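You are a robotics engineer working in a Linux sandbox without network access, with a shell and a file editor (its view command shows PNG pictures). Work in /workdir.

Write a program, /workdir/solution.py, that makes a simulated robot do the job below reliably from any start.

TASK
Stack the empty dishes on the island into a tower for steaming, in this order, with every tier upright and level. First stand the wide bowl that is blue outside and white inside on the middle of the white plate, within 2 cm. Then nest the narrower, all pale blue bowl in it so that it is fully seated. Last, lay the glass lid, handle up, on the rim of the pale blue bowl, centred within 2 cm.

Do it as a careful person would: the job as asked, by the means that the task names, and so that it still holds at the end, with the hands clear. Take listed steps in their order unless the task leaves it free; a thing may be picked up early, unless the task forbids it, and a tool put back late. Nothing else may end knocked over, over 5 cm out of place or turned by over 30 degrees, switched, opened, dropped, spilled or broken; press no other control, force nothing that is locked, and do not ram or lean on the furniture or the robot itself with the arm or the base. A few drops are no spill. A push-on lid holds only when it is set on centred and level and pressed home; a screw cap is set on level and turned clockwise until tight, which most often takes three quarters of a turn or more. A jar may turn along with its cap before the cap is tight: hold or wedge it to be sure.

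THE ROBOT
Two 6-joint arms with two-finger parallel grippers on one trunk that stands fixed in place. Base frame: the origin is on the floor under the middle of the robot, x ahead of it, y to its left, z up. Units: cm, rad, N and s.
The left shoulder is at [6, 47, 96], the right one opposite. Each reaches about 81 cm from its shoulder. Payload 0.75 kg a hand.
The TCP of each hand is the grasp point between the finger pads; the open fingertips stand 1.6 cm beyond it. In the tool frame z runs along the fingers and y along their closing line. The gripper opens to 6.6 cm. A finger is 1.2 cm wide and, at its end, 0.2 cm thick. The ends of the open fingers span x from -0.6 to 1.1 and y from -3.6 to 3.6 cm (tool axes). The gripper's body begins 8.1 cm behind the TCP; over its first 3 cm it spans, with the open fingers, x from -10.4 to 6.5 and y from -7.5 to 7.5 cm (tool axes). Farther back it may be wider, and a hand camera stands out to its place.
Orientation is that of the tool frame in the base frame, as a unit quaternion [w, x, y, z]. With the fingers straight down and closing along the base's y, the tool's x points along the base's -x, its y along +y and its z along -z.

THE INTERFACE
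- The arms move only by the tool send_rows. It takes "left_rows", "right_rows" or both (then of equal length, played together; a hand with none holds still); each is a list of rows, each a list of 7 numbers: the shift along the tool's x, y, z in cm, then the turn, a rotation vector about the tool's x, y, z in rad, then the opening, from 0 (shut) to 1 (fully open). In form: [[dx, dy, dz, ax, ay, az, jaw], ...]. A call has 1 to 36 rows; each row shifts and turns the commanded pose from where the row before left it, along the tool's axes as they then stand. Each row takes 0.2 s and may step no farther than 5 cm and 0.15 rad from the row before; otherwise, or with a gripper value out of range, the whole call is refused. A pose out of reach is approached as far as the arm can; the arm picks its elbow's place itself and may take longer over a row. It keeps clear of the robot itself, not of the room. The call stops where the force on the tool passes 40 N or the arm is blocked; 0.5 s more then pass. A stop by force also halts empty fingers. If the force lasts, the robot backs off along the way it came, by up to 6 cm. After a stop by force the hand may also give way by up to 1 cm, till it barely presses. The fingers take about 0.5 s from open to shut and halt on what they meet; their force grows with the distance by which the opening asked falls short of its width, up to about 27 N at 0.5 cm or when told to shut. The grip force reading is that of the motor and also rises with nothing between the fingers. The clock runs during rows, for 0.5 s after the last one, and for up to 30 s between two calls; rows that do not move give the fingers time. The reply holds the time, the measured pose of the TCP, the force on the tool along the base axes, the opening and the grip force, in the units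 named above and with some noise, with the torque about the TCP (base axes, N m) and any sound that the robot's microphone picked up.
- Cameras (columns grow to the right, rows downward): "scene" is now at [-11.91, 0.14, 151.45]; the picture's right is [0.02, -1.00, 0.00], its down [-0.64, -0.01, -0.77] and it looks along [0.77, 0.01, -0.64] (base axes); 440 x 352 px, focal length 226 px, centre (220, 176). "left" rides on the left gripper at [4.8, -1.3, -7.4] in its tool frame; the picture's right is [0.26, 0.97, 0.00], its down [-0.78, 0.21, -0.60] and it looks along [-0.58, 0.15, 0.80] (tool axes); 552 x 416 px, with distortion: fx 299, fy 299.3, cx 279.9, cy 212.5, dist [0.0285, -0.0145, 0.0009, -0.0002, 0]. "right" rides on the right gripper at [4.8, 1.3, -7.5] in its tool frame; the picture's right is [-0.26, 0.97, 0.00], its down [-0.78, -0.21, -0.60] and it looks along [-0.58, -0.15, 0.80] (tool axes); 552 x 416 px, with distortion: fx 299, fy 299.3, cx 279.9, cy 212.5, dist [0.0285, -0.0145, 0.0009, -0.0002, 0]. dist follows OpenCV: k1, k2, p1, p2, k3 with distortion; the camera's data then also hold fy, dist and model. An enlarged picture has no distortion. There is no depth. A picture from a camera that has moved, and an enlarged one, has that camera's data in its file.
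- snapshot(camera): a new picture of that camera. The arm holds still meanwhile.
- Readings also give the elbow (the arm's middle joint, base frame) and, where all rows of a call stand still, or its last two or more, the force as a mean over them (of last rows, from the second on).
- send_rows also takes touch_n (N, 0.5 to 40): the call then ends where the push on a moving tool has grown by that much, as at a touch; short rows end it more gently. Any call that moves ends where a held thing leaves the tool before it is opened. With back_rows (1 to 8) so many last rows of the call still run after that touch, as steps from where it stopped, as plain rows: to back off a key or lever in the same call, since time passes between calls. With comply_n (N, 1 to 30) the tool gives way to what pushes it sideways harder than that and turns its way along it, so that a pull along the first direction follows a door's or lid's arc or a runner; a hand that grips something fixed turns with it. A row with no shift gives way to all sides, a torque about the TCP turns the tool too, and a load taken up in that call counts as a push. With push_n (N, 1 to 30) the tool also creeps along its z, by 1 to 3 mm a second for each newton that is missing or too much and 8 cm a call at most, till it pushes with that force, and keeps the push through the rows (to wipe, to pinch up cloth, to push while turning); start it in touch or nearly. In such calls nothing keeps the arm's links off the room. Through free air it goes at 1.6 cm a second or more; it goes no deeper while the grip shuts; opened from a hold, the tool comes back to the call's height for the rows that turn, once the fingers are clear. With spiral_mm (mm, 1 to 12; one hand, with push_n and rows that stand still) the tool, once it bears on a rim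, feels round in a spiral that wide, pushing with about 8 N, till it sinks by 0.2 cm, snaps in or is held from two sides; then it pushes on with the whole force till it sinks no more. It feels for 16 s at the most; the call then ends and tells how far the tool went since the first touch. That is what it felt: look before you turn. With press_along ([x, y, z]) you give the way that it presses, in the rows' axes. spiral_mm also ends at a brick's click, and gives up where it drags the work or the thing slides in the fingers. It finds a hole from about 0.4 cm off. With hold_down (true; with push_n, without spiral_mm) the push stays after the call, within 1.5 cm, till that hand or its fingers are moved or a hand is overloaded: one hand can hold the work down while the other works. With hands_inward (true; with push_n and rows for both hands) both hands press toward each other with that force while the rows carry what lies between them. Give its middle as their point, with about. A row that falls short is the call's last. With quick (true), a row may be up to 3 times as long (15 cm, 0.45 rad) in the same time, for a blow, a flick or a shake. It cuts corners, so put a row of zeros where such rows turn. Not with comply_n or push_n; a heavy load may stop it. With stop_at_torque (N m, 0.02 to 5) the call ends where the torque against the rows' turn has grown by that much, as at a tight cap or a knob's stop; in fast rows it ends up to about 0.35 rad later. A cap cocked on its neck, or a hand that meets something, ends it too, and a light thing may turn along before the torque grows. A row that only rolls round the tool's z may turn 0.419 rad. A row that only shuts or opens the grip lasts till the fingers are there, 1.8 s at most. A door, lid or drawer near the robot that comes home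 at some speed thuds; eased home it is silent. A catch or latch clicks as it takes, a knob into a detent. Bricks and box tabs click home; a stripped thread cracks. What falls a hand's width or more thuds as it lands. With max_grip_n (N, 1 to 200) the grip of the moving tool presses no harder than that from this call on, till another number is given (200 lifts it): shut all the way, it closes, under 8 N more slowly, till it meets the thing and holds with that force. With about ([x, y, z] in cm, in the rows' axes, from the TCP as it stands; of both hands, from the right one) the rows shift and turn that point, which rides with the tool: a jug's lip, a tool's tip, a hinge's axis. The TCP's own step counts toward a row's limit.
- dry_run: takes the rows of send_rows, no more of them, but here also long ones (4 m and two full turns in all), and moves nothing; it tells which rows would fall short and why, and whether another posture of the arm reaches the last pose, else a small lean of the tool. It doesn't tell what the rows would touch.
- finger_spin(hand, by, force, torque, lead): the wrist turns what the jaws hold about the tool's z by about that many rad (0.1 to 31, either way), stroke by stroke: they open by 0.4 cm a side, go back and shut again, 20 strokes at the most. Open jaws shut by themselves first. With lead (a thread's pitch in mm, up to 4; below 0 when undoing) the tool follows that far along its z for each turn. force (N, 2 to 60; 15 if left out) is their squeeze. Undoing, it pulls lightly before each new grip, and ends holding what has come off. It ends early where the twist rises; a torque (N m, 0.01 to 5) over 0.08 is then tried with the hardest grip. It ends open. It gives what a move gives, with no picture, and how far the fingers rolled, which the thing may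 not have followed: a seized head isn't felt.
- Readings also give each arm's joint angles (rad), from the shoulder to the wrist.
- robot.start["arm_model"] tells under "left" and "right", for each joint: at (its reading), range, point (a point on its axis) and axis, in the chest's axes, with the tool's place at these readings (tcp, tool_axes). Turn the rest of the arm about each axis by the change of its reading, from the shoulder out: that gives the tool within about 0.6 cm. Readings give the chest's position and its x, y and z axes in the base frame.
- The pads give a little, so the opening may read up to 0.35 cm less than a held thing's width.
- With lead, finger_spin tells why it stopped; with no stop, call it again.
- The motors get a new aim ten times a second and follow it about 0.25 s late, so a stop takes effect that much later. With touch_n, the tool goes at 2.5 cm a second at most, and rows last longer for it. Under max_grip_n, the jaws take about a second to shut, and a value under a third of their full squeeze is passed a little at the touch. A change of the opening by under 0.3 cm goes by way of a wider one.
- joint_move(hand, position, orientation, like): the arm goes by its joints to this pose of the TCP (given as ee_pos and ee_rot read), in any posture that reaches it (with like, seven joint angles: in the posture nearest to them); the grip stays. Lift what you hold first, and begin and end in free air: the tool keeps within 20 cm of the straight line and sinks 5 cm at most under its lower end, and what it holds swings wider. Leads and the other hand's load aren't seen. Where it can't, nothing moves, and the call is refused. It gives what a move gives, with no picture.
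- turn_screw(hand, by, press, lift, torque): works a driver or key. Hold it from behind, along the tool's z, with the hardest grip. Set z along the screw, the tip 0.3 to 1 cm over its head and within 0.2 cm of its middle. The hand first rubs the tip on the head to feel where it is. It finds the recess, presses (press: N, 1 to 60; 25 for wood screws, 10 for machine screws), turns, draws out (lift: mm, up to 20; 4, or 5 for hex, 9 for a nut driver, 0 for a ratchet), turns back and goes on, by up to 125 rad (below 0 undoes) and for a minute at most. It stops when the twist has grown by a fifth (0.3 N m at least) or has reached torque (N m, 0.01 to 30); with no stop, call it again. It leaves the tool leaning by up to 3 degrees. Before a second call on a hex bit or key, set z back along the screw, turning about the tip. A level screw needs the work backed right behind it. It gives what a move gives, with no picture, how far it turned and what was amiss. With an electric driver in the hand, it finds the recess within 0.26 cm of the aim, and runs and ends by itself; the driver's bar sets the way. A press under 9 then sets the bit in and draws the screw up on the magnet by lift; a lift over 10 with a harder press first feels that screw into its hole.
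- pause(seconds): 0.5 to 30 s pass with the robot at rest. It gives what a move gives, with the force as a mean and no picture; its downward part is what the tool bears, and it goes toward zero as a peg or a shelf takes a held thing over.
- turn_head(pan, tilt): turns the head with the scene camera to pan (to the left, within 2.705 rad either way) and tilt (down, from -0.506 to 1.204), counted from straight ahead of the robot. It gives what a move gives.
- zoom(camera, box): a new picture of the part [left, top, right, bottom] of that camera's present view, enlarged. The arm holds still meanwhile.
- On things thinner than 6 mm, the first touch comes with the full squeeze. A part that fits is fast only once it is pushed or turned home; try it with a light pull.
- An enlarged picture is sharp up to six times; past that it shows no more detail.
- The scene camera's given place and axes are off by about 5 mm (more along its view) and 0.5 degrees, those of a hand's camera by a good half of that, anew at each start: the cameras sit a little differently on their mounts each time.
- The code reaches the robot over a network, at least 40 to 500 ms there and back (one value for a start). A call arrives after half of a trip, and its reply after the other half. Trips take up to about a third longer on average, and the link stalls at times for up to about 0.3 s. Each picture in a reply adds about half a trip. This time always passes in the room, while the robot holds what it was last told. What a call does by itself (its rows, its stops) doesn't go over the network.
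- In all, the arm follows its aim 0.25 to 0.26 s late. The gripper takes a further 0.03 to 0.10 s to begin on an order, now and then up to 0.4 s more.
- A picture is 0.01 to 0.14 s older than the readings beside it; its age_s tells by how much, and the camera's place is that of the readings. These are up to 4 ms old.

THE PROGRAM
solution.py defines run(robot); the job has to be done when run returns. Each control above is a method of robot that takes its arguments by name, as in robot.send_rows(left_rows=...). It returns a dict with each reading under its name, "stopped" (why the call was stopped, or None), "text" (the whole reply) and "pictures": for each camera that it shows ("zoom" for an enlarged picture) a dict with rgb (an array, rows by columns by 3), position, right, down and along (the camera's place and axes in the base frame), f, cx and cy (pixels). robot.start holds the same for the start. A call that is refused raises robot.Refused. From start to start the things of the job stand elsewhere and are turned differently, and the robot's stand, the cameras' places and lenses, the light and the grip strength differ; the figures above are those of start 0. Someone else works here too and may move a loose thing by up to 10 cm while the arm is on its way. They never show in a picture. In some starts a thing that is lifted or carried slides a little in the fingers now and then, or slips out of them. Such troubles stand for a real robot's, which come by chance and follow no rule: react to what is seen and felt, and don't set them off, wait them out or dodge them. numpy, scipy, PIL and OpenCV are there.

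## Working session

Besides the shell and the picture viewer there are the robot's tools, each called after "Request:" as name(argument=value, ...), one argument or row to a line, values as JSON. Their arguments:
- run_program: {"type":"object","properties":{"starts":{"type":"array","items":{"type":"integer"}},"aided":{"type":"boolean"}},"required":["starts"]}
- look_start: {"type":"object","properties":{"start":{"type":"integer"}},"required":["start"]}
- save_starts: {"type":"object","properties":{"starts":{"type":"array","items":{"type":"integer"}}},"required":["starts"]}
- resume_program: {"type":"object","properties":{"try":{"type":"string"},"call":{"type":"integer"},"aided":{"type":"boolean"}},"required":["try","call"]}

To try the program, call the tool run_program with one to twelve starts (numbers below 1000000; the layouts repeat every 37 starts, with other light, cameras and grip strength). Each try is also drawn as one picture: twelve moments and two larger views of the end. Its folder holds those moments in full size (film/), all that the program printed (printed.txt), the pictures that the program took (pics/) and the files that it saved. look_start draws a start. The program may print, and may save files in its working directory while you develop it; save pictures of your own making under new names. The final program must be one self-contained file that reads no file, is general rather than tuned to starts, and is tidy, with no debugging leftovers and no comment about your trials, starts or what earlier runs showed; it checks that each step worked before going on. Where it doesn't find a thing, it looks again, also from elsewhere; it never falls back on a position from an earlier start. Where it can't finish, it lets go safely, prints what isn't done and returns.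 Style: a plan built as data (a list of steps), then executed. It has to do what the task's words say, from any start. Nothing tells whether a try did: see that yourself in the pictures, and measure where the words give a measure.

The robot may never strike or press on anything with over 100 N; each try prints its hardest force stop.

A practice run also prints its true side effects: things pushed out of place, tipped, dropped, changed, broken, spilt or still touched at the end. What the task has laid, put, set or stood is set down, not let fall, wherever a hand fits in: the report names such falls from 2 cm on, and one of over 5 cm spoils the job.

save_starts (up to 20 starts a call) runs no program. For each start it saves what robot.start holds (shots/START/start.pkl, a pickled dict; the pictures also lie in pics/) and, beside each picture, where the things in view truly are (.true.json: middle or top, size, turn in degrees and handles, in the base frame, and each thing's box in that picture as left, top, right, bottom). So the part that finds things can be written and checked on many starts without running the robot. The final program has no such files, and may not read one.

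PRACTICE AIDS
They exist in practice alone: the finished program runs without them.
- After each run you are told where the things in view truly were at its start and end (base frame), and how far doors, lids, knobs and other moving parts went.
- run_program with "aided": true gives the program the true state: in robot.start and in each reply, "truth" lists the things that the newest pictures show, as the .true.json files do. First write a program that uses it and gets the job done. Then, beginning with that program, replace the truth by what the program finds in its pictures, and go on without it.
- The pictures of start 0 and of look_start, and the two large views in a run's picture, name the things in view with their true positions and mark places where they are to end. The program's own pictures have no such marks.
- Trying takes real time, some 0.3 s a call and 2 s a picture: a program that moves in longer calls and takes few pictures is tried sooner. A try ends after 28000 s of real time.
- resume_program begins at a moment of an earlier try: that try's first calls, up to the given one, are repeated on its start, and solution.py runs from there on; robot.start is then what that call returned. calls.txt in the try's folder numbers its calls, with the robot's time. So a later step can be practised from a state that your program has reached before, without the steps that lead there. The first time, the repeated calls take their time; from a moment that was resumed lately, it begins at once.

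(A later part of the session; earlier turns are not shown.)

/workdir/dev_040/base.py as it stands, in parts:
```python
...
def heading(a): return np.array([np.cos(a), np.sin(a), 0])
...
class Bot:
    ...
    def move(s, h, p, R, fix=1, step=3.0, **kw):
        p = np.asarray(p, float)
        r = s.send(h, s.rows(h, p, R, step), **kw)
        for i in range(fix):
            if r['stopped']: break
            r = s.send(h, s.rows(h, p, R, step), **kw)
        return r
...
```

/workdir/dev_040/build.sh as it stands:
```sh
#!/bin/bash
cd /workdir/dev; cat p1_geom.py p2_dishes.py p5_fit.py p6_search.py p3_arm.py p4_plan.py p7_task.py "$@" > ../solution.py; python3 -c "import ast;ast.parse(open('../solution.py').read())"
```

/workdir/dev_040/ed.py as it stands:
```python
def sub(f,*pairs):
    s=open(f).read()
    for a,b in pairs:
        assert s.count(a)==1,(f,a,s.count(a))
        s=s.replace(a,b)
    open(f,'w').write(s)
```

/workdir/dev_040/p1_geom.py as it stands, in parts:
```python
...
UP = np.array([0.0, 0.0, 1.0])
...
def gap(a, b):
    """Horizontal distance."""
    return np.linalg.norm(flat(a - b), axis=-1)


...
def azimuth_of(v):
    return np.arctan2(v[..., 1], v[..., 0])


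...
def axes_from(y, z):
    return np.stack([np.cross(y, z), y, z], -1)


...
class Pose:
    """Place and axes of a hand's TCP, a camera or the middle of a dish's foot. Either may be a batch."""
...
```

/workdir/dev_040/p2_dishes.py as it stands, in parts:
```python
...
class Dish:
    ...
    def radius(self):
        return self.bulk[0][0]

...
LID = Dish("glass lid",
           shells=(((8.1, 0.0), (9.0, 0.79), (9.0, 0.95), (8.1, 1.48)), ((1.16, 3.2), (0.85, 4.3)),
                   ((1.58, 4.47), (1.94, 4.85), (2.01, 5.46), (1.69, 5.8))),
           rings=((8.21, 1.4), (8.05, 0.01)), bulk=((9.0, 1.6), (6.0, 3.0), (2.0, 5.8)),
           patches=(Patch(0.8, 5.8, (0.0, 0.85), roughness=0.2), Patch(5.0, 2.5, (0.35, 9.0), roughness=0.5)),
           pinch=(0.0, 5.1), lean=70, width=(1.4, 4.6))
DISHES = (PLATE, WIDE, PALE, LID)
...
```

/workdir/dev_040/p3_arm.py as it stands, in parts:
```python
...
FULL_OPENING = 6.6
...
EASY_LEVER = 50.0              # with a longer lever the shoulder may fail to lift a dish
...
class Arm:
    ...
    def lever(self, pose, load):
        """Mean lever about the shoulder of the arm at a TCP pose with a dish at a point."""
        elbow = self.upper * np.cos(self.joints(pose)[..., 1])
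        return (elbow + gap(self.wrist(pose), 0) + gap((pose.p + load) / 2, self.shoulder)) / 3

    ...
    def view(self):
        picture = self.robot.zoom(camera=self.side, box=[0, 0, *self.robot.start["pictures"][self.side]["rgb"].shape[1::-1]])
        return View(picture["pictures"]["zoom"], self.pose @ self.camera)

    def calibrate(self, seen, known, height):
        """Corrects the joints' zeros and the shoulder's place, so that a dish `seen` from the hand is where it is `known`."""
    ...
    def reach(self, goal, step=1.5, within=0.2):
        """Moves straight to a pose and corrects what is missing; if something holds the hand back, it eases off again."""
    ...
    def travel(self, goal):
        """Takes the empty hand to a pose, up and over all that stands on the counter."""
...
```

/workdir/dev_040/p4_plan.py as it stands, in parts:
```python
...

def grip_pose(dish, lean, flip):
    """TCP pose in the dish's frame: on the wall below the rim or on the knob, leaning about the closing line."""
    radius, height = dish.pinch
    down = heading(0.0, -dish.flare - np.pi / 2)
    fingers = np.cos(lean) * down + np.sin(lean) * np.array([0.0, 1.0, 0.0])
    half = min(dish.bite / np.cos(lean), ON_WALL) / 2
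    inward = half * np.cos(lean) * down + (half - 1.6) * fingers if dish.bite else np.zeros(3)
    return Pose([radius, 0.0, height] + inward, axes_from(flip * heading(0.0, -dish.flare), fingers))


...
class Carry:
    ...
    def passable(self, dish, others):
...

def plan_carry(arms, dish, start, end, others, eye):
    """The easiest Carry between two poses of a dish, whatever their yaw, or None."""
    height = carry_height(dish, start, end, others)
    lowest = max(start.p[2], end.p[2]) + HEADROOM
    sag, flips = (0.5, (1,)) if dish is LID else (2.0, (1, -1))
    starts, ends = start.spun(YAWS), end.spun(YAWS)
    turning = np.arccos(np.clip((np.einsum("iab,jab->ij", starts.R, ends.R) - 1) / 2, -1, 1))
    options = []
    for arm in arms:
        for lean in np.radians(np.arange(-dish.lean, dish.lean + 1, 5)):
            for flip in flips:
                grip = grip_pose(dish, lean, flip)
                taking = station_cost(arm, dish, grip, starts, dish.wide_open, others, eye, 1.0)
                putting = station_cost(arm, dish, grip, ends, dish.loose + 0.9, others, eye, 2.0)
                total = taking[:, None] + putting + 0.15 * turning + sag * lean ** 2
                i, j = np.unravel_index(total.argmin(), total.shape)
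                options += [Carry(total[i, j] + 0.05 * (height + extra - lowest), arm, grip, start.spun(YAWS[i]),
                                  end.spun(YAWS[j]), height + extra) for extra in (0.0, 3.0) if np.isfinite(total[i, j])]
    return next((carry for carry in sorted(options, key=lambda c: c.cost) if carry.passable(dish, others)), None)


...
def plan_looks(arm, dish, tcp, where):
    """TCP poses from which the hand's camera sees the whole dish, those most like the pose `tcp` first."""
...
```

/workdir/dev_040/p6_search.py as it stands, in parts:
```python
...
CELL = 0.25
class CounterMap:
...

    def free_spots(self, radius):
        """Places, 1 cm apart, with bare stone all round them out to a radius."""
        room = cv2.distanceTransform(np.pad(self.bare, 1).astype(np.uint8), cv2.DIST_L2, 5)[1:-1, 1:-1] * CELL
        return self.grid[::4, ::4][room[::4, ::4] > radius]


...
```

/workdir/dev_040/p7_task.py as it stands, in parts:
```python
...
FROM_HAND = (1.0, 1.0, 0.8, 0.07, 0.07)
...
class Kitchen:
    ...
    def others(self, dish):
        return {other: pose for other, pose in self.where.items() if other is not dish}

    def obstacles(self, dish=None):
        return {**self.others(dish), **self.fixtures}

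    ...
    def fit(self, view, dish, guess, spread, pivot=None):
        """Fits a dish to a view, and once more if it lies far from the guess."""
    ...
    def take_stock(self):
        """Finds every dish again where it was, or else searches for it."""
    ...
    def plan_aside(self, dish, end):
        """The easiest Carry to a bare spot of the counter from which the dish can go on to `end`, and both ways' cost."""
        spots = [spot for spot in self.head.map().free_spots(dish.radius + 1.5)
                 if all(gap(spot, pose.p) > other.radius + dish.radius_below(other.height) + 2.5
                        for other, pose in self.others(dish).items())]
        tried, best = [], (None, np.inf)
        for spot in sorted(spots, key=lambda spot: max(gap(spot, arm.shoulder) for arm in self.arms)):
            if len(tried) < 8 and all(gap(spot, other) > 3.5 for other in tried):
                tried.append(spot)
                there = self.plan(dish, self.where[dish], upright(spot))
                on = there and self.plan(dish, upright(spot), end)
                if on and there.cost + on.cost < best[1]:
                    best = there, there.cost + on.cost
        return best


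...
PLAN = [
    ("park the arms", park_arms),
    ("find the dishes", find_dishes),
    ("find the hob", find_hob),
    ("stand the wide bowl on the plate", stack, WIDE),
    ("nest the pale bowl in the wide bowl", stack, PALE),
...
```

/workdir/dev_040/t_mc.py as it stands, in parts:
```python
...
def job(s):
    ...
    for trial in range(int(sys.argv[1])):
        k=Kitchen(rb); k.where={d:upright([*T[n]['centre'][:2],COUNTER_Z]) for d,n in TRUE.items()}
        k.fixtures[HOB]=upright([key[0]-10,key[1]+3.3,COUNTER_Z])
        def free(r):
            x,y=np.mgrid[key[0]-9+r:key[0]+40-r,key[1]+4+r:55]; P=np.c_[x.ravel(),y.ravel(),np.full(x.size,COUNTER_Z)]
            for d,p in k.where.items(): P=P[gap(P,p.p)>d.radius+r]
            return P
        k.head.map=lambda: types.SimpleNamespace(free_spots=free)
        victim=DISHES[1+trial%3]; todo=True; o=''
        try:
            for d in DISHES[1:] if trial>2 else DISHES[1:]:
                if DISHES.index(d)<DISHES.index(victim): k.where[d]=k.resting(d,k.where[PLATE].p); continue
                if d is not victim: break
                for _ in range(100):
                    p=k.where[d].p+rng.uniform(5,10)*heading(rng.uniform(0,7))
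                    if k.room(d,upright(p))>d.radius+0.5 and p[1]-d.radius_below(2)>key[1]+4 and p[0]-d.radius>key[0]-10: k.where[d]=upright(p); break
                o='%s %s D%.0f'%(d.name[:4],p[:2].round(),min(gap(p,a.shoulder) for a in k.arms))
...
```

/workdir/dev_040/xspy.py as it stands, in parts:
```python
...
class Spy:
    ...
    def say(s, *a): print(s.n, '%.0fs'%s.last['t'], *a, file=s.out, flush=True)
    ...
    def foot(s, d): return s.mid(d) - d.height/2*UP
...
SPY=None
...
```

```bash
cd /workdir/dev
cat > /tmp/e.py <<'EOF'
from ed import sub
sub('p6_search.py',
('''    def free_spots(self, radius):
        """Places, 1 cm apart, with bare stone all round them out to a radius."""
        room = cv2.distanceTransform(np.pad(self.bare, 1).astype(np.uint8), cv2.DIST_L2, 5)[1:-1, 1:-1] * CELL
        return self.grid[::4, ::4][room[::4, ::4] > radius]
''','''    def free_spots(self, dish, pose):
        """Places, 1 cm apart, with enough bare stone round them for a dish that is taken from a pose."""
        free = self.bare | (gap(self.grid, pose.p) < dish.radius + 1.5)
        room = cv2.distanceTransform(np.pad(free, 1).astype(np.uint8), cv2.DIST_L2, 5)[1:-1, 1:-1] * CELL
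        return self.grid[::4, ::4][room[::4, ::4] > dish.radius + 1.5]
'''))
sub('p7_task.py',
('free_spots(dish.radius + 1.5)','free_spots(dish, self.where[dish])'),
('''            if len(tried) < 8 and all''','''            if len(tried) < (8 if best[0] else 24) and all'''))
sub('p4_plan.py',
('''def grip_pose(dish, lean, flip):
    """TCP pose in the dish's frame: on the wall below the rim or on the knob, leaning about the closing line."""''',
'''def grip_pose(dish, lean, flip, short=0.0):
    """TCP pose in the dish's frame: on the wall below the rim or on the knob, leaning about the closing line."""'''),
('''if dish.bite else np.zeros(3)
''','''if dish.bite else -short * fingers
'''),
('''def plan_carry(arms, dish, start, end, others, eye):''','''def plan_carry(arms, dish, start, end, others, eye, short=0.0):'''),
('grip_pose(dish, lean, flip)\n','grip_pose(dish, lean, flip, short)\n'),
('''    return next((carry for carry in sorted(options, key=lambda c: c.cost) if carry.passable(dish, others)), None)
''','''    carry = next((carry for carry in sorted(options, key=lambda c: c.cost) if carry.passable(dish, others)), None)
    if dish is LID and not short and (carry is None or carry.arm.lever(carry.start @ carry.grip, start.p) > EASY_LEVER + 4):
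        return plan_carry(arms, dish, start, end, others, eye, 1.0) or carry
    return carry
'''))
sub('t_mc.py',('''        def free(r):
''','''        def free(own,pose):
            r=own.radius+1.5
'''),('for d,p in k.where.items(): P','for d,p in k.others(own).items(): P'),('key[0]-9+r','key[0]-10+r'),('victim=DISHES[1+trial%3]','victim=LID'))
EOF
PYTHONPATH=. python3 /tmp/e.py
cat > xpush.py <<'EOF'

def push_out(kitchen):
    arm=kitchen.arms[1]; goal=float(np.random.default_rng(int(SPY.start['pictures']['scene']['rgb'].sum())%100000).uniform(76.0,78.5))
    SPY.tag='push'
    for k in range(4):
        pose=kitchen.where[LID]; D=gap(pose.p,arm.shoulder)
        if D>goal-0.4: break
        az=azimuth_of(pose.p-arm.shoulder); out=heading(az)
        R=axes_from(heading(az+np.pi/2),heading(az,-0.85))
        def tcp(r,h): return Pose(pose.p-r*out+h*UP-1.6*R[:,2],R)
        if k==0:
            arm.travel(plan_looks(arm,LID,tcp(9,1),kitchen.obstacles())[0]); seen=kitchen.fit(arm.view(),LID,pose,FROM_HAND,arm.pose.p)
            if seen.support>0.55: arm.calibrate(seen.pose,pose,1.0)
        arm.opening=3.0
        arm.travel(tcp(11,5)); arm.reach(tcp(11,0.8),0.6); arm.reach(tcp(8.9-(goal-D),0.7),0.5); arm.move(tcp(11,1),0.8); arm.move(tcp(11,5),1.0)
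        arm.opening=FULL_OPENING; arm.travel(arm.home); kitchen.take_stock()
    SPY.say('>>','laying lid at D=%.1f goal %.1f'%(gap(SPY.foot(LID),arm.shoulder),goal),'|')
PLAN.insert(len(PLAN)-1,('push',push_out))
EOF
./build.sh xspy.py xpush.py
```

```text
(no output)
```

Request:
run_program(
  starts=[36,73,21,222,137],
  aided=true,
)

```text
start 36: the program ran to its end; ended at 246 s after 208 calls; force stops 0; side effects: none; picture: runs/042_start36/film.png
truly, at the start (base frame, cm): cereal bowl middle [47.3, -10.3, 94.8], turned -3.0 degrees; side plate middle [61.9, 10.0, 92.4], turned -90.0 degrees; pale blue serving bowl middle [54.9, 30.0, 95.6], turned -90.0 degrees; spare bowl top [47.3, -10.3, 92.2], turned -3.0 degrees; saucepan lid middle [72.3, -21.0, 94.3], turned -109.0 degrees
truly, at the end (base frame, cm): cereal bowl middle [62.1, 9.8, 95.4], turned -12.0 degrees; side plate middle [61.9, 10.0, 92.4], turned -90.0 degrees; pale blue serving bowl middle [62.2, 9.7, 97.0], turned -91.0 degrees; spare bowl top [62.1, 9.8, 92.8], turned -12.0 degrees; saucepan lid middle [61.8, 9.6, 104.1], turned -13.0 degrees; vent key middle [48.1, -40.2, 92.0], slid to -0.0 (shut 0.0, open 0.2); skillet middle [58.3, -67.4, 100.5], turned 100.0 degrees; near burner grate middle [61.8, -67.1, 94.1], turned -90.0 degrees
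truly, parts that move: vent key slides from 0 (shut) to 2 (open) mm: -0 at the start, -0 to -0 on the way, -0 at the end; island spoon drawer slides from 0 (shut) to 360 (open) mm: 0 at the start, 0 to 0 on the way, 0 at the end; island utensil drawer slides from 0 (shut) to 360 (open) mm: 0 at the start, 0 to 0 on the way, 0 at the end; downdraft vent slides from 0 (shut) to 200 (open) mm: -0 at the start, -0 to -0 on the way, -0 at the end

start 73: the program ran to its end; ended at 312 s after 247 calls; force stops 0; side effects: none; picture: runs/042_start73/film.png
truly, at the start (base frame, cm): cereal bowl middle [47.3, -10.3, 94.8], turned -3.0 degrees; side plate middle [61.9, 10.0, 92.4], turned -90.0 degrees; pale blue serving bowl middle [54.9, 30.0, 95.6], turned -90.0 degrees; spare bowl top [47.3, -10.3, 92.2], turned -3.0 degrees; saucepan lid middle [72.3, -21.0, 94.3], turned -109.0 degrees
truly, at the end (base frame, cm): cereal bowl middle [62.2, 9.3, 95.4], turned -12.0 degrees; side plate middle [61.9, 10.0, 92.4], turned -90.0 degrees; pale blue serving bowl middle [62.3, 9.2, 97.0], turned -94.0 degrees; spare bowl top [62.2, 9.3, 92.8], turned -12.0 degrees; saucepan lid middle [62.0, 8.9, 104.1], turned -30.0 degrees; vent key middle [48.1, -40.2, 92.0], slid to -0.0 (shut 0.0, open 0.2); skillet middle [58.3, -67.4, 100.5], turned 100.0 degrees; near burner grate middle [61.8, -67.1, 94.1], turned -90.0 degrees
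truly, parts that move: vent key slides from 0 (shut) to 2 (open) mm: -0 at the start, -0 to -0 on the way, -0 at the end; island spoon drawer slides from 0 (shut) to 360 (open) mm: 0 at the start, 0 to 0 on the way, 0 at the end; island utensil drawer slides from 0 (shut) to 360 (open) mm: 0 at the start, 0 to 0 on the way, 0 at the end; downdraft vent slides from 0 (shut) to 200 (open) mm: -0 at the start, -0 to -0 on the way, -0 at the end

start 21: the program ran to its end; ended at 385 s after 265 calls; force stops 0; side effects: none; picture: runs/042_start21/film.png
truly, at the start (base frame, cm): cereal bowl middle [48.1, -15.9, 94.8], turned 165.0 degrees; side plate middle [65.8, 8.8, 92.4], turned 86.0 degrees; pale blue serving bowl middle [53.0, 27.2, 95.6], turned -90.0 degrees; spare bowl top [48.1, -15.9, 92.2], turned 165.0 degrees; saucepan lid middle [69.0, -16.7, 94.3], turned 83.0 degrees; skillet middle [53.3, -62.4, 100.5], turned 100.0 degrees; near burner grate middle [56.8, -62.1, 94.1], turned -90.0 degrees
truly, at the end (base frame, cm): cereal bowl middle [66.5, 8.0, 95.4], turned -178.0 degrees; side plate middle [65.8, 8.8, 92.4], turned 86.0 degrees; pale blue serving bowl middle [66.6, 8.0, 97.0], turned -66.0 degrees; spare bowl top [66.5, 8.0, 92.8], turned -178.0 degrees; saucepan lid middle [66.5, 7.9, 104.1], turned -128.0 degrees; skillet middle [53.3, -62.4, 100.5], turned 100.0 degrees; near burner grate middle [56.8, -62.1, 94.1], turned -90.0 degrees
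truly, parts that move: vent key slides from 0 (shut) to 2 (open) mm: -0 at the start, -0 to -0 on the way, -0 at the end; island spoon drawer slides from 0 (shut) to 360 (open) mm: 0 at the start, 0 to 0 on the way, 0 at the end; downdraft vent slides from 0 (shut) to 200 (open) mm: -0 at the start, -0 to -0 on the way, -0 at the end; island utensil drawer slides from 0 (shut) to 360 (open) mm: 0 at the start, 0 to 0 on the way, 0 at the end

start 222: the program ran to its end; ended at 188 s after 168 calls; force stops 0; side effects: none; picture: runs/042_start222/film.png
truly, at the start (base frame, cm): cereal bowl middle [49.1, -24.3, 94.8], turned -117.0 degrees; side plate middle [65.5, 5.0, 92.4], turned -83.0 degrees; pale blue serving bowl middle [58.0, 23.3, 95.6], turned -90.0 degrees; spare bowl top [49.1, -24.3, 92.2], turned -117.0 degrees; saucepan lid middle [73.1, -17.1, 94.3], turned -179.0 degrees
truly, at the end (base frame, cm): cereal bowl middle [66.0, 4.6, 95.4], turned -83.0 degrees; side plate middle [65.5, 5.0, 92.4], turned -83.0 degrees; pale blue serving bowl middle [66.0, 4.4, 97.0], turned -84.0 degrees; spare bowl top [66.0, 4.6, 92.8], turned -83.0 degrees; saucepan lid middle [78.0, -15.4, 94.3], turned -176.0 degrees; vent key middle [48.1, -40.2, 92.0], slid to -0.0 (shut 0.0, open 0.2); skillet middle [58.3, -67.4, 100.5], turned 100.0 degrees; near burner grate middle [61.8, -67.1, 94.1], turned -90.0 degrees
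truly, parts that move: vent key slides from 0 (shut) to 2 (open) mm: -0 at the start, -0 to -0 on the way, -0 at the end; island spoon drawer slides from 0 (shut) to 360 (open) mm: 0 at the start, 0 to 0 on the way, 0 at the end; downdraft vent slides from 0 (shut) to 200 (open) mm: -0 at the start, -0 to -0 on the way, -0 at the end; island utensil drawer slides from 0 (shut) to 360 (open) mm: 0 at the start, 0 to 0 on the way, 0 at the end

start 137: the program ran to its end; ended at 392 s after 286 calls; force stops 0; side effects: none; picture: runs/042_start137/film.png
truly, at the start (base frame, cm): cereal bowl middle [52.5, -18.2, 94.8], turned 65.0 degrees; side plate middle [65.0, 2.9, 92.4], turned -90.0 degrees; pale blue serving bowl middle [58.0, 22.9, 95.6], turned -90.0 degrees; spare bowl top [52.5, -18.2, 92.2], turned 65.0 degrees; saucepan lid middle [74.0, -17.1, 94.3], turned -90.0 degrees; skillet middle [58.3, -57.4, 100.5], turned 100.0 degrees; near burner grate middle [61.8, -57.1, 94.1], turned -90.0 degrees
truly, at the end (base frame, cm): cereal bowl middle [64.8, 2.6, 95.4], turned 174.0 degrees; side plate middle [65.0, 2.9, 92.4], turned -90.0 degrees; pale blue serving bowl middle [64.8, 2.7, 97.0], turned -69.0 degrees; spare bowl top [64.8, 2.6, 92.8], turned 174.0 degrees; saucepan lid middle [65.4, 2.4, 104.1], turned -19.0 degrees; skillet middle [58.3, -57.4, 100.5], turned 100.0 degrees; near burner grate middle [61.8, -57.1, 94.1], turned -90.0 degrees
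truly, parts that move: vent key slides from 0 (shut) to 2 (open) mm: -0 at the start, -0 to -0 on the way, -0 at the end; island spoon drawer slides from 0 (shut) to 360 (open) mm: 0 at the start, 0 to 0 on the way, 0 at the end; downdraft vent slides from 0 (shut) to 200 (open) mm: -0 at the start, -0 to -0 on the way, -0 at the end; island utensil drawer slides from 0 (shut) to 360 (open) mm: 0 at the start, 0 to 0 on the way, 0 at the end
```

```bash
cd /workdir/dev; python3 q.py '042*' | cut -c1-250; grep -h "align    sauc\|take     sauc\|draw_in  sauc\|try_hold sauc" ../runs/042_*/log.txt | cut -c1-120
```

```text
== 042_start137 286 calls off [0.4, 0.1, 0.7] z [92.0, 92.85, 101.2] t0,0,0,0 grips 6 slides 1 
    31 wide blue and white bowl: it has been moved | C0.93/198 side[65. 2.9 91.4]t0 cere[ 54.5 -15.9 91.4]t0 pale[58. 22.9 91.45]t0 sauc[ 74. -17.1 91.4]t0
    134 pale l lean-55 b1.42>0.56/L40>52 set [0.4, 0.0, 0.3] t6
    195 251s >> laying lid at D=78.0 goal 77.5 |
== 042_start21 265 calls off [1.1, 0.1, 0.1] z [92.0, 92.85, 101.2] t0,0,0,0 grips 5 slides 2 
    26 cere r lean5 b0.93>0.92/L41>41 set [0.3, 0.7, 0.4] t7
    176 240s >> laying lid at D=77.0 goal 76.6 |
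== 042_start222 168 calls off [0.6, 0.2, 23.2] z [92.0, 92.85, 91.4] t0,0,0,0 grips 3 slides 1 
    109 pale l lean-55 b1.46>0.66/L39>51 set [0.4, 0.0, 0.2] t5
    166 186s >> laying lid at D=78.2 goal 78.2 |
    168 Stopped: no arm can take the glass lid where it has to go. Not done: lay the lid on the pale bowl. | side[65.5 5. 91.4]t0 cere[66. 4.6 92. ]t0 pale[66. 4.4 92.85]t0 sauc[ 78. -15.4 91.4]t0
== 042_start36 208 calls off [0.3, 0.1, 0.4] z [92.0, 92.85, 101.2] t0,0,0,0 grips 4 slides 2 
    122 128s >> laying lid at D=77.0 goal 76.9 |
== 042_start73 247 calls off [0.8, 0.1, 0.4] z [92.0, 92.85, 101.2] t0,0,0,0 grips 5 slides 1 {'let_go_sauc': 1}
    130 148s >> laying lid at D=75.6 goal 76.4 |
    196 glass lid: it slipped out of the fingers | side[61.9 10. 91.4]t0 cere[62.2 9.3 92. ]t0 pale[62.3 9.2 92.85]t0 sauc[47.4 -5.9 91.4]t0
201 260s   align    sauc right cost 9.6 lean -70 bend 0.52>1.65/L55>37 bias [ 0.6  0.2  0.1 -0.1 -1.2 -0.9] | L0.79/223 
212 275s   take     sauc w 4.03 moved [0.  0.2 0. ] t0 | L0.78/170 L0.69/133
214 285s   draw_in  sauc w 4.03 true-seat [23.  -5.2 -0. ] t0 est [22.9  -5.51 -0.02] t0 drawn 4.9 | 
217 290s   try_hold sauc w 4.01 true-seat [23.2 -5.6  3.6] t1 est [22.99 -5.38  3.49] t1 slid -0.0 | L0.74/146 L0.74/146
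248 337s   align    sauc left cost 8.9 lean -70 bend 0.80>0.58/L52>52 bias [-0.4  0.1  0.2  1.6 -1.6  0.6] | L0.74/308 L
261 355s   take     sauc w 3.70 moved [0.3 0.2 0.1] t0 | L0.78/218 L0.81/226
262 360s   draw_in  sauc w 3.70 true-seat [-16.1 -12.4  -9.8] t0 est [-16.53 -12.97  -9.66] t1 drawn 2.6 | 
265 365s   try_hold sauc w 3.71 true-seat [-16.  -12.5  -6.1] t1 est [-16.11 -12.58  -6.  ] t1 slid -0.1 | L0.82/221
182 252s   align    sauc right cost 7.2 lean -70 bend 0.66>0.95/L53>43 bias [ 0.2 -0.2 -0.1 -2.   0.7  1.8] | L0.74/206 
193 268s   take     sauc w 4.04 moved [0.  0.2 0. ] t0 | L0.75/176 L0.77/150
195 278s   draw_in  sauc w 4.04 true-seat [28.6 -3.5 -0. ] t0 est [28.54 -4.68 -0.06] t0 drawn 4.3 | 
198 284s   try_hold sauc w 4.04 true-seat [28.7 -3.6  3.6] t1 est [28.81 -4.67  3.45] t1 slid 0.1 | L0.82/154
229 334s   align    sauc left cost 3.6 lean -70 bend 1.05>0.81/L48>49 bias [-0.4 -0.1 -0.2  0.9  1.   1.9] | L0.81/347 L
240 351s   take     sauc w 3.65 moved [-0.3  0.   0. ] t0 | L0.77/277 L0.78/276
240 351s   draw_in  sauc w 3.65 true-seat [-23.8 -19.2  -9.8] t0 est [-23.5  -19.11  -9.8 ] t0 drawn 0.3 | 
243 354s   try_hold sauc w 3.65 true-seat [-23.6 -19.   -6.2] t0 est [-23.52 -19.01  -6.34] t1 slid -0.0 | L0.78/256
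128 137s   align    sauc right cost 8.4 lean -70 bend 0.56>1.13/L54>44 bias [-0.8  0.3  0.3  1.5 -1.2  2.8] | L0.69/170 
139 151s   take     sauc w 3.89 moved [ 0.1 -0.3  0. ] t0 | L0.80/146 L0.76/119
141 164s   draw_in  sauc w 3.89 true-seat [ 24.2 -13.3  -0. ] t0 est [ 24.62 -13.83  -0.01] t1 drawn 5.0 | 
144 172s   try_hold sauc w 4.02 true-seat [ 24.3 -13.9   2.1] t0 est [ 23.96 -14.6    2.84] t2 slid 0.5 | L0.80/123
170 205s   align    sauc left cost 1.6 lean -55 bend 0.93>0.81/L48>47 bias [-0.3 -0.1  0.1  0.2 -0.4  1.9] | L0.81/279 L
182 218s   take     sauc w 3.79 moved [-0.2 -0.1  0. ] t0 | L0.82/218 L0.79/216
182 218s   draw_in  sauc w 3.79 true-seat [-13.9 -17.   -9.8] t0 est [-13.83 -16.92  -9.8 ] t0 drawn 0.2 | 
185 221s   try_hold sauc w 3.79 true-seat [-13.7 -16.8  -6.4] t0 est [-13.71 -16.84  -6.51] t0 slid -0.2 | L0.85/213
136 157s   align    sauc right cost 8.2 lean -70 bend 0.60>1.35/L54>42 bias [-0.9  0.1  0.2  1.6 -1.4  2.9] | L0.66/177 
147 171s   take     sauc w 3.85 moved [0. 0. 0.] t0 | L0.71/164 L0.68/113
150 188s   draw_in  sauc w 3.85 true-seat [ 24.  -13.7  -0. ] t0 est [ 24.76 -14.11   0.01] t0 drawn 5.0 | 
154 199s   try_hold sauc w 3.83 true-seat [ 24.2 -13.8   3.8] t1 est [ 25.18 -14.3    3.62] t2 slid -0.2 | L0.83/131
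184 238s   align    sauc left cost 1.6 lean -55 bend 1.00>0.80/L48>47 bias [-0.1  0.1  0.1  0.6 -0.1  1.3] | L0.74/276 L
195 251s   take     sauc w 3.71 moved [0.3 0.3 0. ] t0 | L0.75/198 L0.76/201
195 251s   draw_in  sauc w 3.71 true-seat [-14.7 -15.6  -9.8] t0 est [-14.84 -15.95  -9.8 ] t0 drawn 0.4 | 
213 273s   align    sauc left cost 1.6 lean -55 bend 0.97>0.80/L48>47 bias [-0.1  0.   0.1  0.4 -0.1  1.3] | L0.69/266 L
224 286s   take     sauc w 3.73 moved [0.1 0.2 0. ] t0 | L0.74/188 L0.77/183
224 286s   draw_in  sauc w 3.73 true-seat [-14.8 -14.9  -9.8] t0 est [-14.84 -15.22  -9.8 ] t0 drawn 0.2 | 
227 289s   try_hold sauc w 3.73 true-seat [-14.8 -14.9  -6.4] t0 est [-14.69 -14.89  -6.41] t0 slid -0.0 | L0.77/182
```

```bash
cd /workdir; ls; ls dev; cat dev/build.sh; wc -l dev/p*.py; ls runs | tail -5
```

```text
dev
dev_018
dev_033
dev_040
pics
runs
shots
solution.py
start0
a4.py
a5.py
base.py
bench.py
bench2.py
brief.py
build.sh
cal.py
e1.py
e2.py
e3.py
e4.py
ed.py
p1_geom.py
p2_dishes.py
p3_arm.py
p3_arm_old.py
p3_arm_stairs.py
p4_plan.py
p5_fit.py
p6_search.py
p7_task.py
q.py
reach.py
sheet.py
show.py
t_aside.py
t_col.py
t_far.py
t_fit.py
t_fit2.py
t_hob.py
t_hole.py
t_lie.py
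t_lie2.py
t_lie3.py
t_lie4.py
t_lie5.py
t_mc.py
t_mom.py
t_plan.py
t_plan2.py
t_riv.py
t_sag.py
t_sup.py
v1.py
v10.py
v2.py
v3.py
v4.py
v5.py
v6.py
v7.py
v8.py
v9.py
vlib.py
x10.py
x10b.py
x11.py
x12.py
x13.py
x14.py
x15.py
x16.py
x16v.py
x17.py
x18.py
x5_aided.py
x6_task.py
x7.py
x8.py
x9.py
xdrag.py
xpush.py
xspy.py
xstart.py
xtip.py
#!/bin/bash
cd /workdir/dev; cat p1_geom.py p2_dishes.py p5_fit.py p6_search.py p3_arm.py p4_plan.py p7_task.py "$@" > ../solution.py; python3 -c "import ast;ast.parse(open('../solution.py').read())"
  106 dev/p1_geom.py
  102 dev/p2_dishes.py
  217 dev/p3_arm.py
  224 dev/p3_arm_old.py
  233 dev/p3_arm_stairs.py
  132 dev/p4_plan.py
  216 dev/p5_fit.py
  105 dev/p6_search.py
  455 dev/p7_task.py
 1790 total
042_start137
042_start21
042_start222
042_start36
042_start73
```

```bash
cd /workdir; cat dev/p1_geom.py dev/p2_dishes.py
```

```text
"""Stacks plate, wide bowl, pale bowl and glass lid into a tower for steaming.

Lengths are in cm and angles in rad, in the robot's base frame unless a name says otherwise.
"""
from dataclasses import dataclass
from functools import cached_property

import cv2
import numpy as np
from scipy.spatial.transform import Rotation

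UP = np.array([0.0, 0.0, 1.0])
COUNTER_Z = 91.4


# ---------------------------------------------------------------------------- geometry

def unit(v):
    return v / np.maximum(np.linalg.norm(v, axis=-1, keepdims=True), 1e-9)


def flat(v):
    return v * np.array([1.0, 1.0, 0.0])


def gap(a, b):
    """Horizontal distance."""
    return np.linalg.norm(flat(a - b), axis=-1)


def heading(azimuth, elevation=0.0):
    azimuth, elevation = np.broadcast_arrays(azimuth, elevation)
    return np.stack([np.cos(azimuth) * np.cos(elevation), np.sin(azimuth) * np.cos(elevation), np.sin(elevation)], -1)


def azimuth_of(v):
    return np.arctan2(v[..., 1], v[..., 0])


def circle(radius, height, count=120):
    return radius * heading(np.linspace(0, 2 * np.pi, count, endpoint=False)) + height * UP


def turn(vector):
    return Rotation.from_rotvec(vector).as_matrix()


def turn_vector(matrix):
    return Rotation.from_matrix(matrix).as_rotvec()


def axes_from(y, z):
    return np.stack([np.cross(y, z), y, z], -1)


@dataclass
class Pose:
    """Place and axes of a hand's TCP, a camera or the middle of a dish's foot. Either may be a batch."""
    p: np.ndarray
    R: np.ndarray

    def __matmul__(self, other):
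        return Pose(self.p + (self.R @ other.p[..., None])[..., 0], self.R @ other.R)

    def __getitem__(self, index):
        return Pose(self.p[index], self.R[index])

    def inverse(self):
        return Pose(-self.R.T @ self.p, self.R.T)

    def shifted(self, by):
        return Pose(self.p + by, self.R)

    def spun(self, yaw):
        """The same pose turned about its own z."""
        return Pose(self.p, self.R @ turn(np.multiply.outer(yaw, UP)))

    def points(self, local):
        return self.p[..., None, :] + local @ np.swapaxes(self.R, -1, -2)

    def above(self, height):
        """The point so far along its z."""
        return self.p + height * self.R[..., 2]

    def toward(self, other, share):
        """The pose at a share of the straight way to another pose."""
        share = np.asarray(share)[..., None]
        return Pose(self.p + share * (other.p - self.p), turn(share * turn_vector(other.R @ self.R.T)) @ self.R)

    def levelled(self):
        """The same pose with its z turned upright the shortest way."""
        about = np.cross(self.R[:, 2], UP)
        return Pose(self.p, turn(about / np.sinc(self.tilt / np.pi)) @ self.R)

    @property
    def tilt(self):
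        return np.arccos(np.clip(self.R[2, 2], -1, 1))


def upright(foot):
    return Pose(np.asarray(foot, float), np.eye(3))


def camera_pose(picture):
    axes = np.transpose([picture["right"], picture["down"], picture["along"]])
    return Pose(np.array(picture["position"], float), Rotation.from_matrix(axes).as_matrix())


# ---------------------------------------------------------------------------- the dishes

@dataclass(frozen=True)
class Patch:
    """A patch of a dish's surface, with the range of its colour as compared with the counter's stone."""
    radius: float              # toward the camera; away from it if negative
    height: float
    brightness: tuple = (0.0, 9.0)
    blueness: tuple = (-1.0, 1.0)
    roughness: float = 0.06


@dataclass(frozen=True)
class Dish:
    """A round dish. Its shape is given in pairs of radius and height above the foot."""
    name: str
    shells: tuple              # outlines of its opaque, convex parts, each from the bottom up
    rings: tuple               # circles that show as edges
    bulk: tuple                # cylinders that hold it, the widest first
    patches: tuple
    clear: float = 0.55        # share of its edges that a picture must bear out if it stands free
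    seat: float = 0.0          # height at which the next tier's foot rests in or on it
    pinch: tuple = ()          # top of the wall, or middle of the knob, that is gripped
    bite: float = 0.0          # how far down a wall the fingertips go at most
    flare: float = 0.0         # slant of the gripped wall
    lean: int = 0              # most degrees by which the fingers can lean about their closing line
    width: tuple = ()          # least and greatest opening of fingers that hold it
    wide_open: float = 6.6     # opening of the fingers as they come
    loose: float = 6.6         # how much they open to leave it
    on_side: tuple = ()        # tilt and height of the foot's middle if it can lie on its side

    @property
    def radius(self):
        return self.bulk[0][0]

    @property
    def height(self):
        return self.bulk[-1][1]

    def radius_below(self, height):
        return max(radius for radius, level in self.shells[0] if level < height)

    def middle(self, pose):
        return pose.above(self.height / 2)

    def cylinders(self, pose):
        """Middle of the top, and radius, of upright cylinders that hold it at a pose."""
        slant = np.sin(pose.tilt)
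        return [(flat(pose.above(height / 2)) + (pose.above(height)[2] + slant * radius) * UP,
                 np.hypot(radius, slant * height / 2)) for radius, height in self.bulk]

    def distance(self, points, pose):
        """How far some points are from it at a pose."""
        return np.min([np.hypot(np.maximum(gap(points, top) - radius, 0), np.maximum(points[..., 2] - top[2], 0))
                       for top, radius in self.cylinders(pose)], axis=0)

    def lying(self, middle):
        """Its poses on its side on the counter, pointing all ways from a place."""
        if not self.on_side:
            return []
        tilt, height = self.on_side
        turns = [turn(azimuth * UP) @ turn([tilt, 0.0, 0.0]) for azimuth in np.radians(np.arange(0, 360, 30))]
        return [Pose(flat(middle - self.height / 2 * R[:, 2]) + (COUNTER_Z + height) * UP, R) for R in turns]


PLATE = Dish("white plate",
             shells=(((5.5, 0.0), (9.99, 1.81), (9.95, 1.95)),), rings=(), bulk=((10.0, 2.0),),
             patches=(Patch(6.5, 1.0, (0.6, 9.0), (-0.15, 0.12)), Patch(-3.0, 0.6, (0.6, 9.0), (-0.15, 0.12))),
             seat=0.6)
WIDE = Dish("wide blue and white bowl",
            shells=(((3.45, 0.05), (4.99, 1.67), (5.99, 2.76), (6.8, 4.04), (7.22, 5.32), (7.38, 6.77)),),
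            rings=((7.35, 6.78), (3.46, 0.93)), bulk=((7.5, 6.8),),
            patches=(Patch(-6.5, 4.6, (0.5, 9.0), (-0.25, 0.15)), Patch(7.2, 5.3, blueness=(0.2, 1.0), roughness=0.2)),
            seat=0.85, pinch=(7.47, 6.78), bite=3.2, flare=0.3, lean=60, width=(0.35, 2.2), wide_open=5.4, loose=2.2)
PALE = Dish("pale blue bowl",
            shells=(((3.48, 0.0), (3.79, 0.63), (4.4, 2.25), (5.22, 4.97), (5.95, 8.2)),),
            rings=((5.97, 8.19), (5.74, 8.35), (3.41, 0.85)), bulk=((6.0, 8.3),),
            patches=(Patch(-5.0, 5.0, (0.35, 9.0), (0.02, 0.45)), Patch(5.3, 5.5, blueness=(-0.1, 0.4), roughness=0.2)),
            clear=0.68, seat=8.35, pinch=(5.82, 8.26), bite=3.7, flare=0.24, lean=55, width=(0.2, 1.7), wide_open=5.4,
            loose=1.2, on_side=(1.29, 3.5))
LID = Dish("glass lid",
           shells=(((8.1, 0.0), (9.0, 0.79), (9.0, 0.95), (8.1, 1.48)), ((1.16, 3.2), (0.85, 4.3)),
                   ((1.58, 4.47), (1.94, 4.85), (2.01, 5.46), (1.69, 5.8))),
           rings=((8.21, 1.4), (8.05, 0.01)), bulk=((9.0, 1.6), (6.0, 3.0), (2.0, 5.8)),
           patches=(Patch(0.8, 5.8, (0.0, 0.85), roughness=0.2), Patch(5.0, 2.5, (0.35, 9.0), roughness=0.5)),
           pinch=(0.0, 5.1), lean=70, width=(1.4, 4.6))
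DISHES = (PLATE, WIDE, PALE, LID)


@dataclass(frozen=True)
class Hob:
    """The hob and the pan on it, as blocks that stretch away and to the right."""
    corners: tuple             # upper near left corners, from where the line of the hob's left edge meets the counter's front

    def distance(self, points, pose):
        return np.min([np.linalg.norm(np.maximum((points - corner) * [-1, 1, 1], 0), axis=-1)
                       for corner in pose.points(np.array(self.corners))], axis=0)


HOB = Hob(corners=((6.0, 0.0, 1.0), (12.0, -6.0, 14.0)))
```

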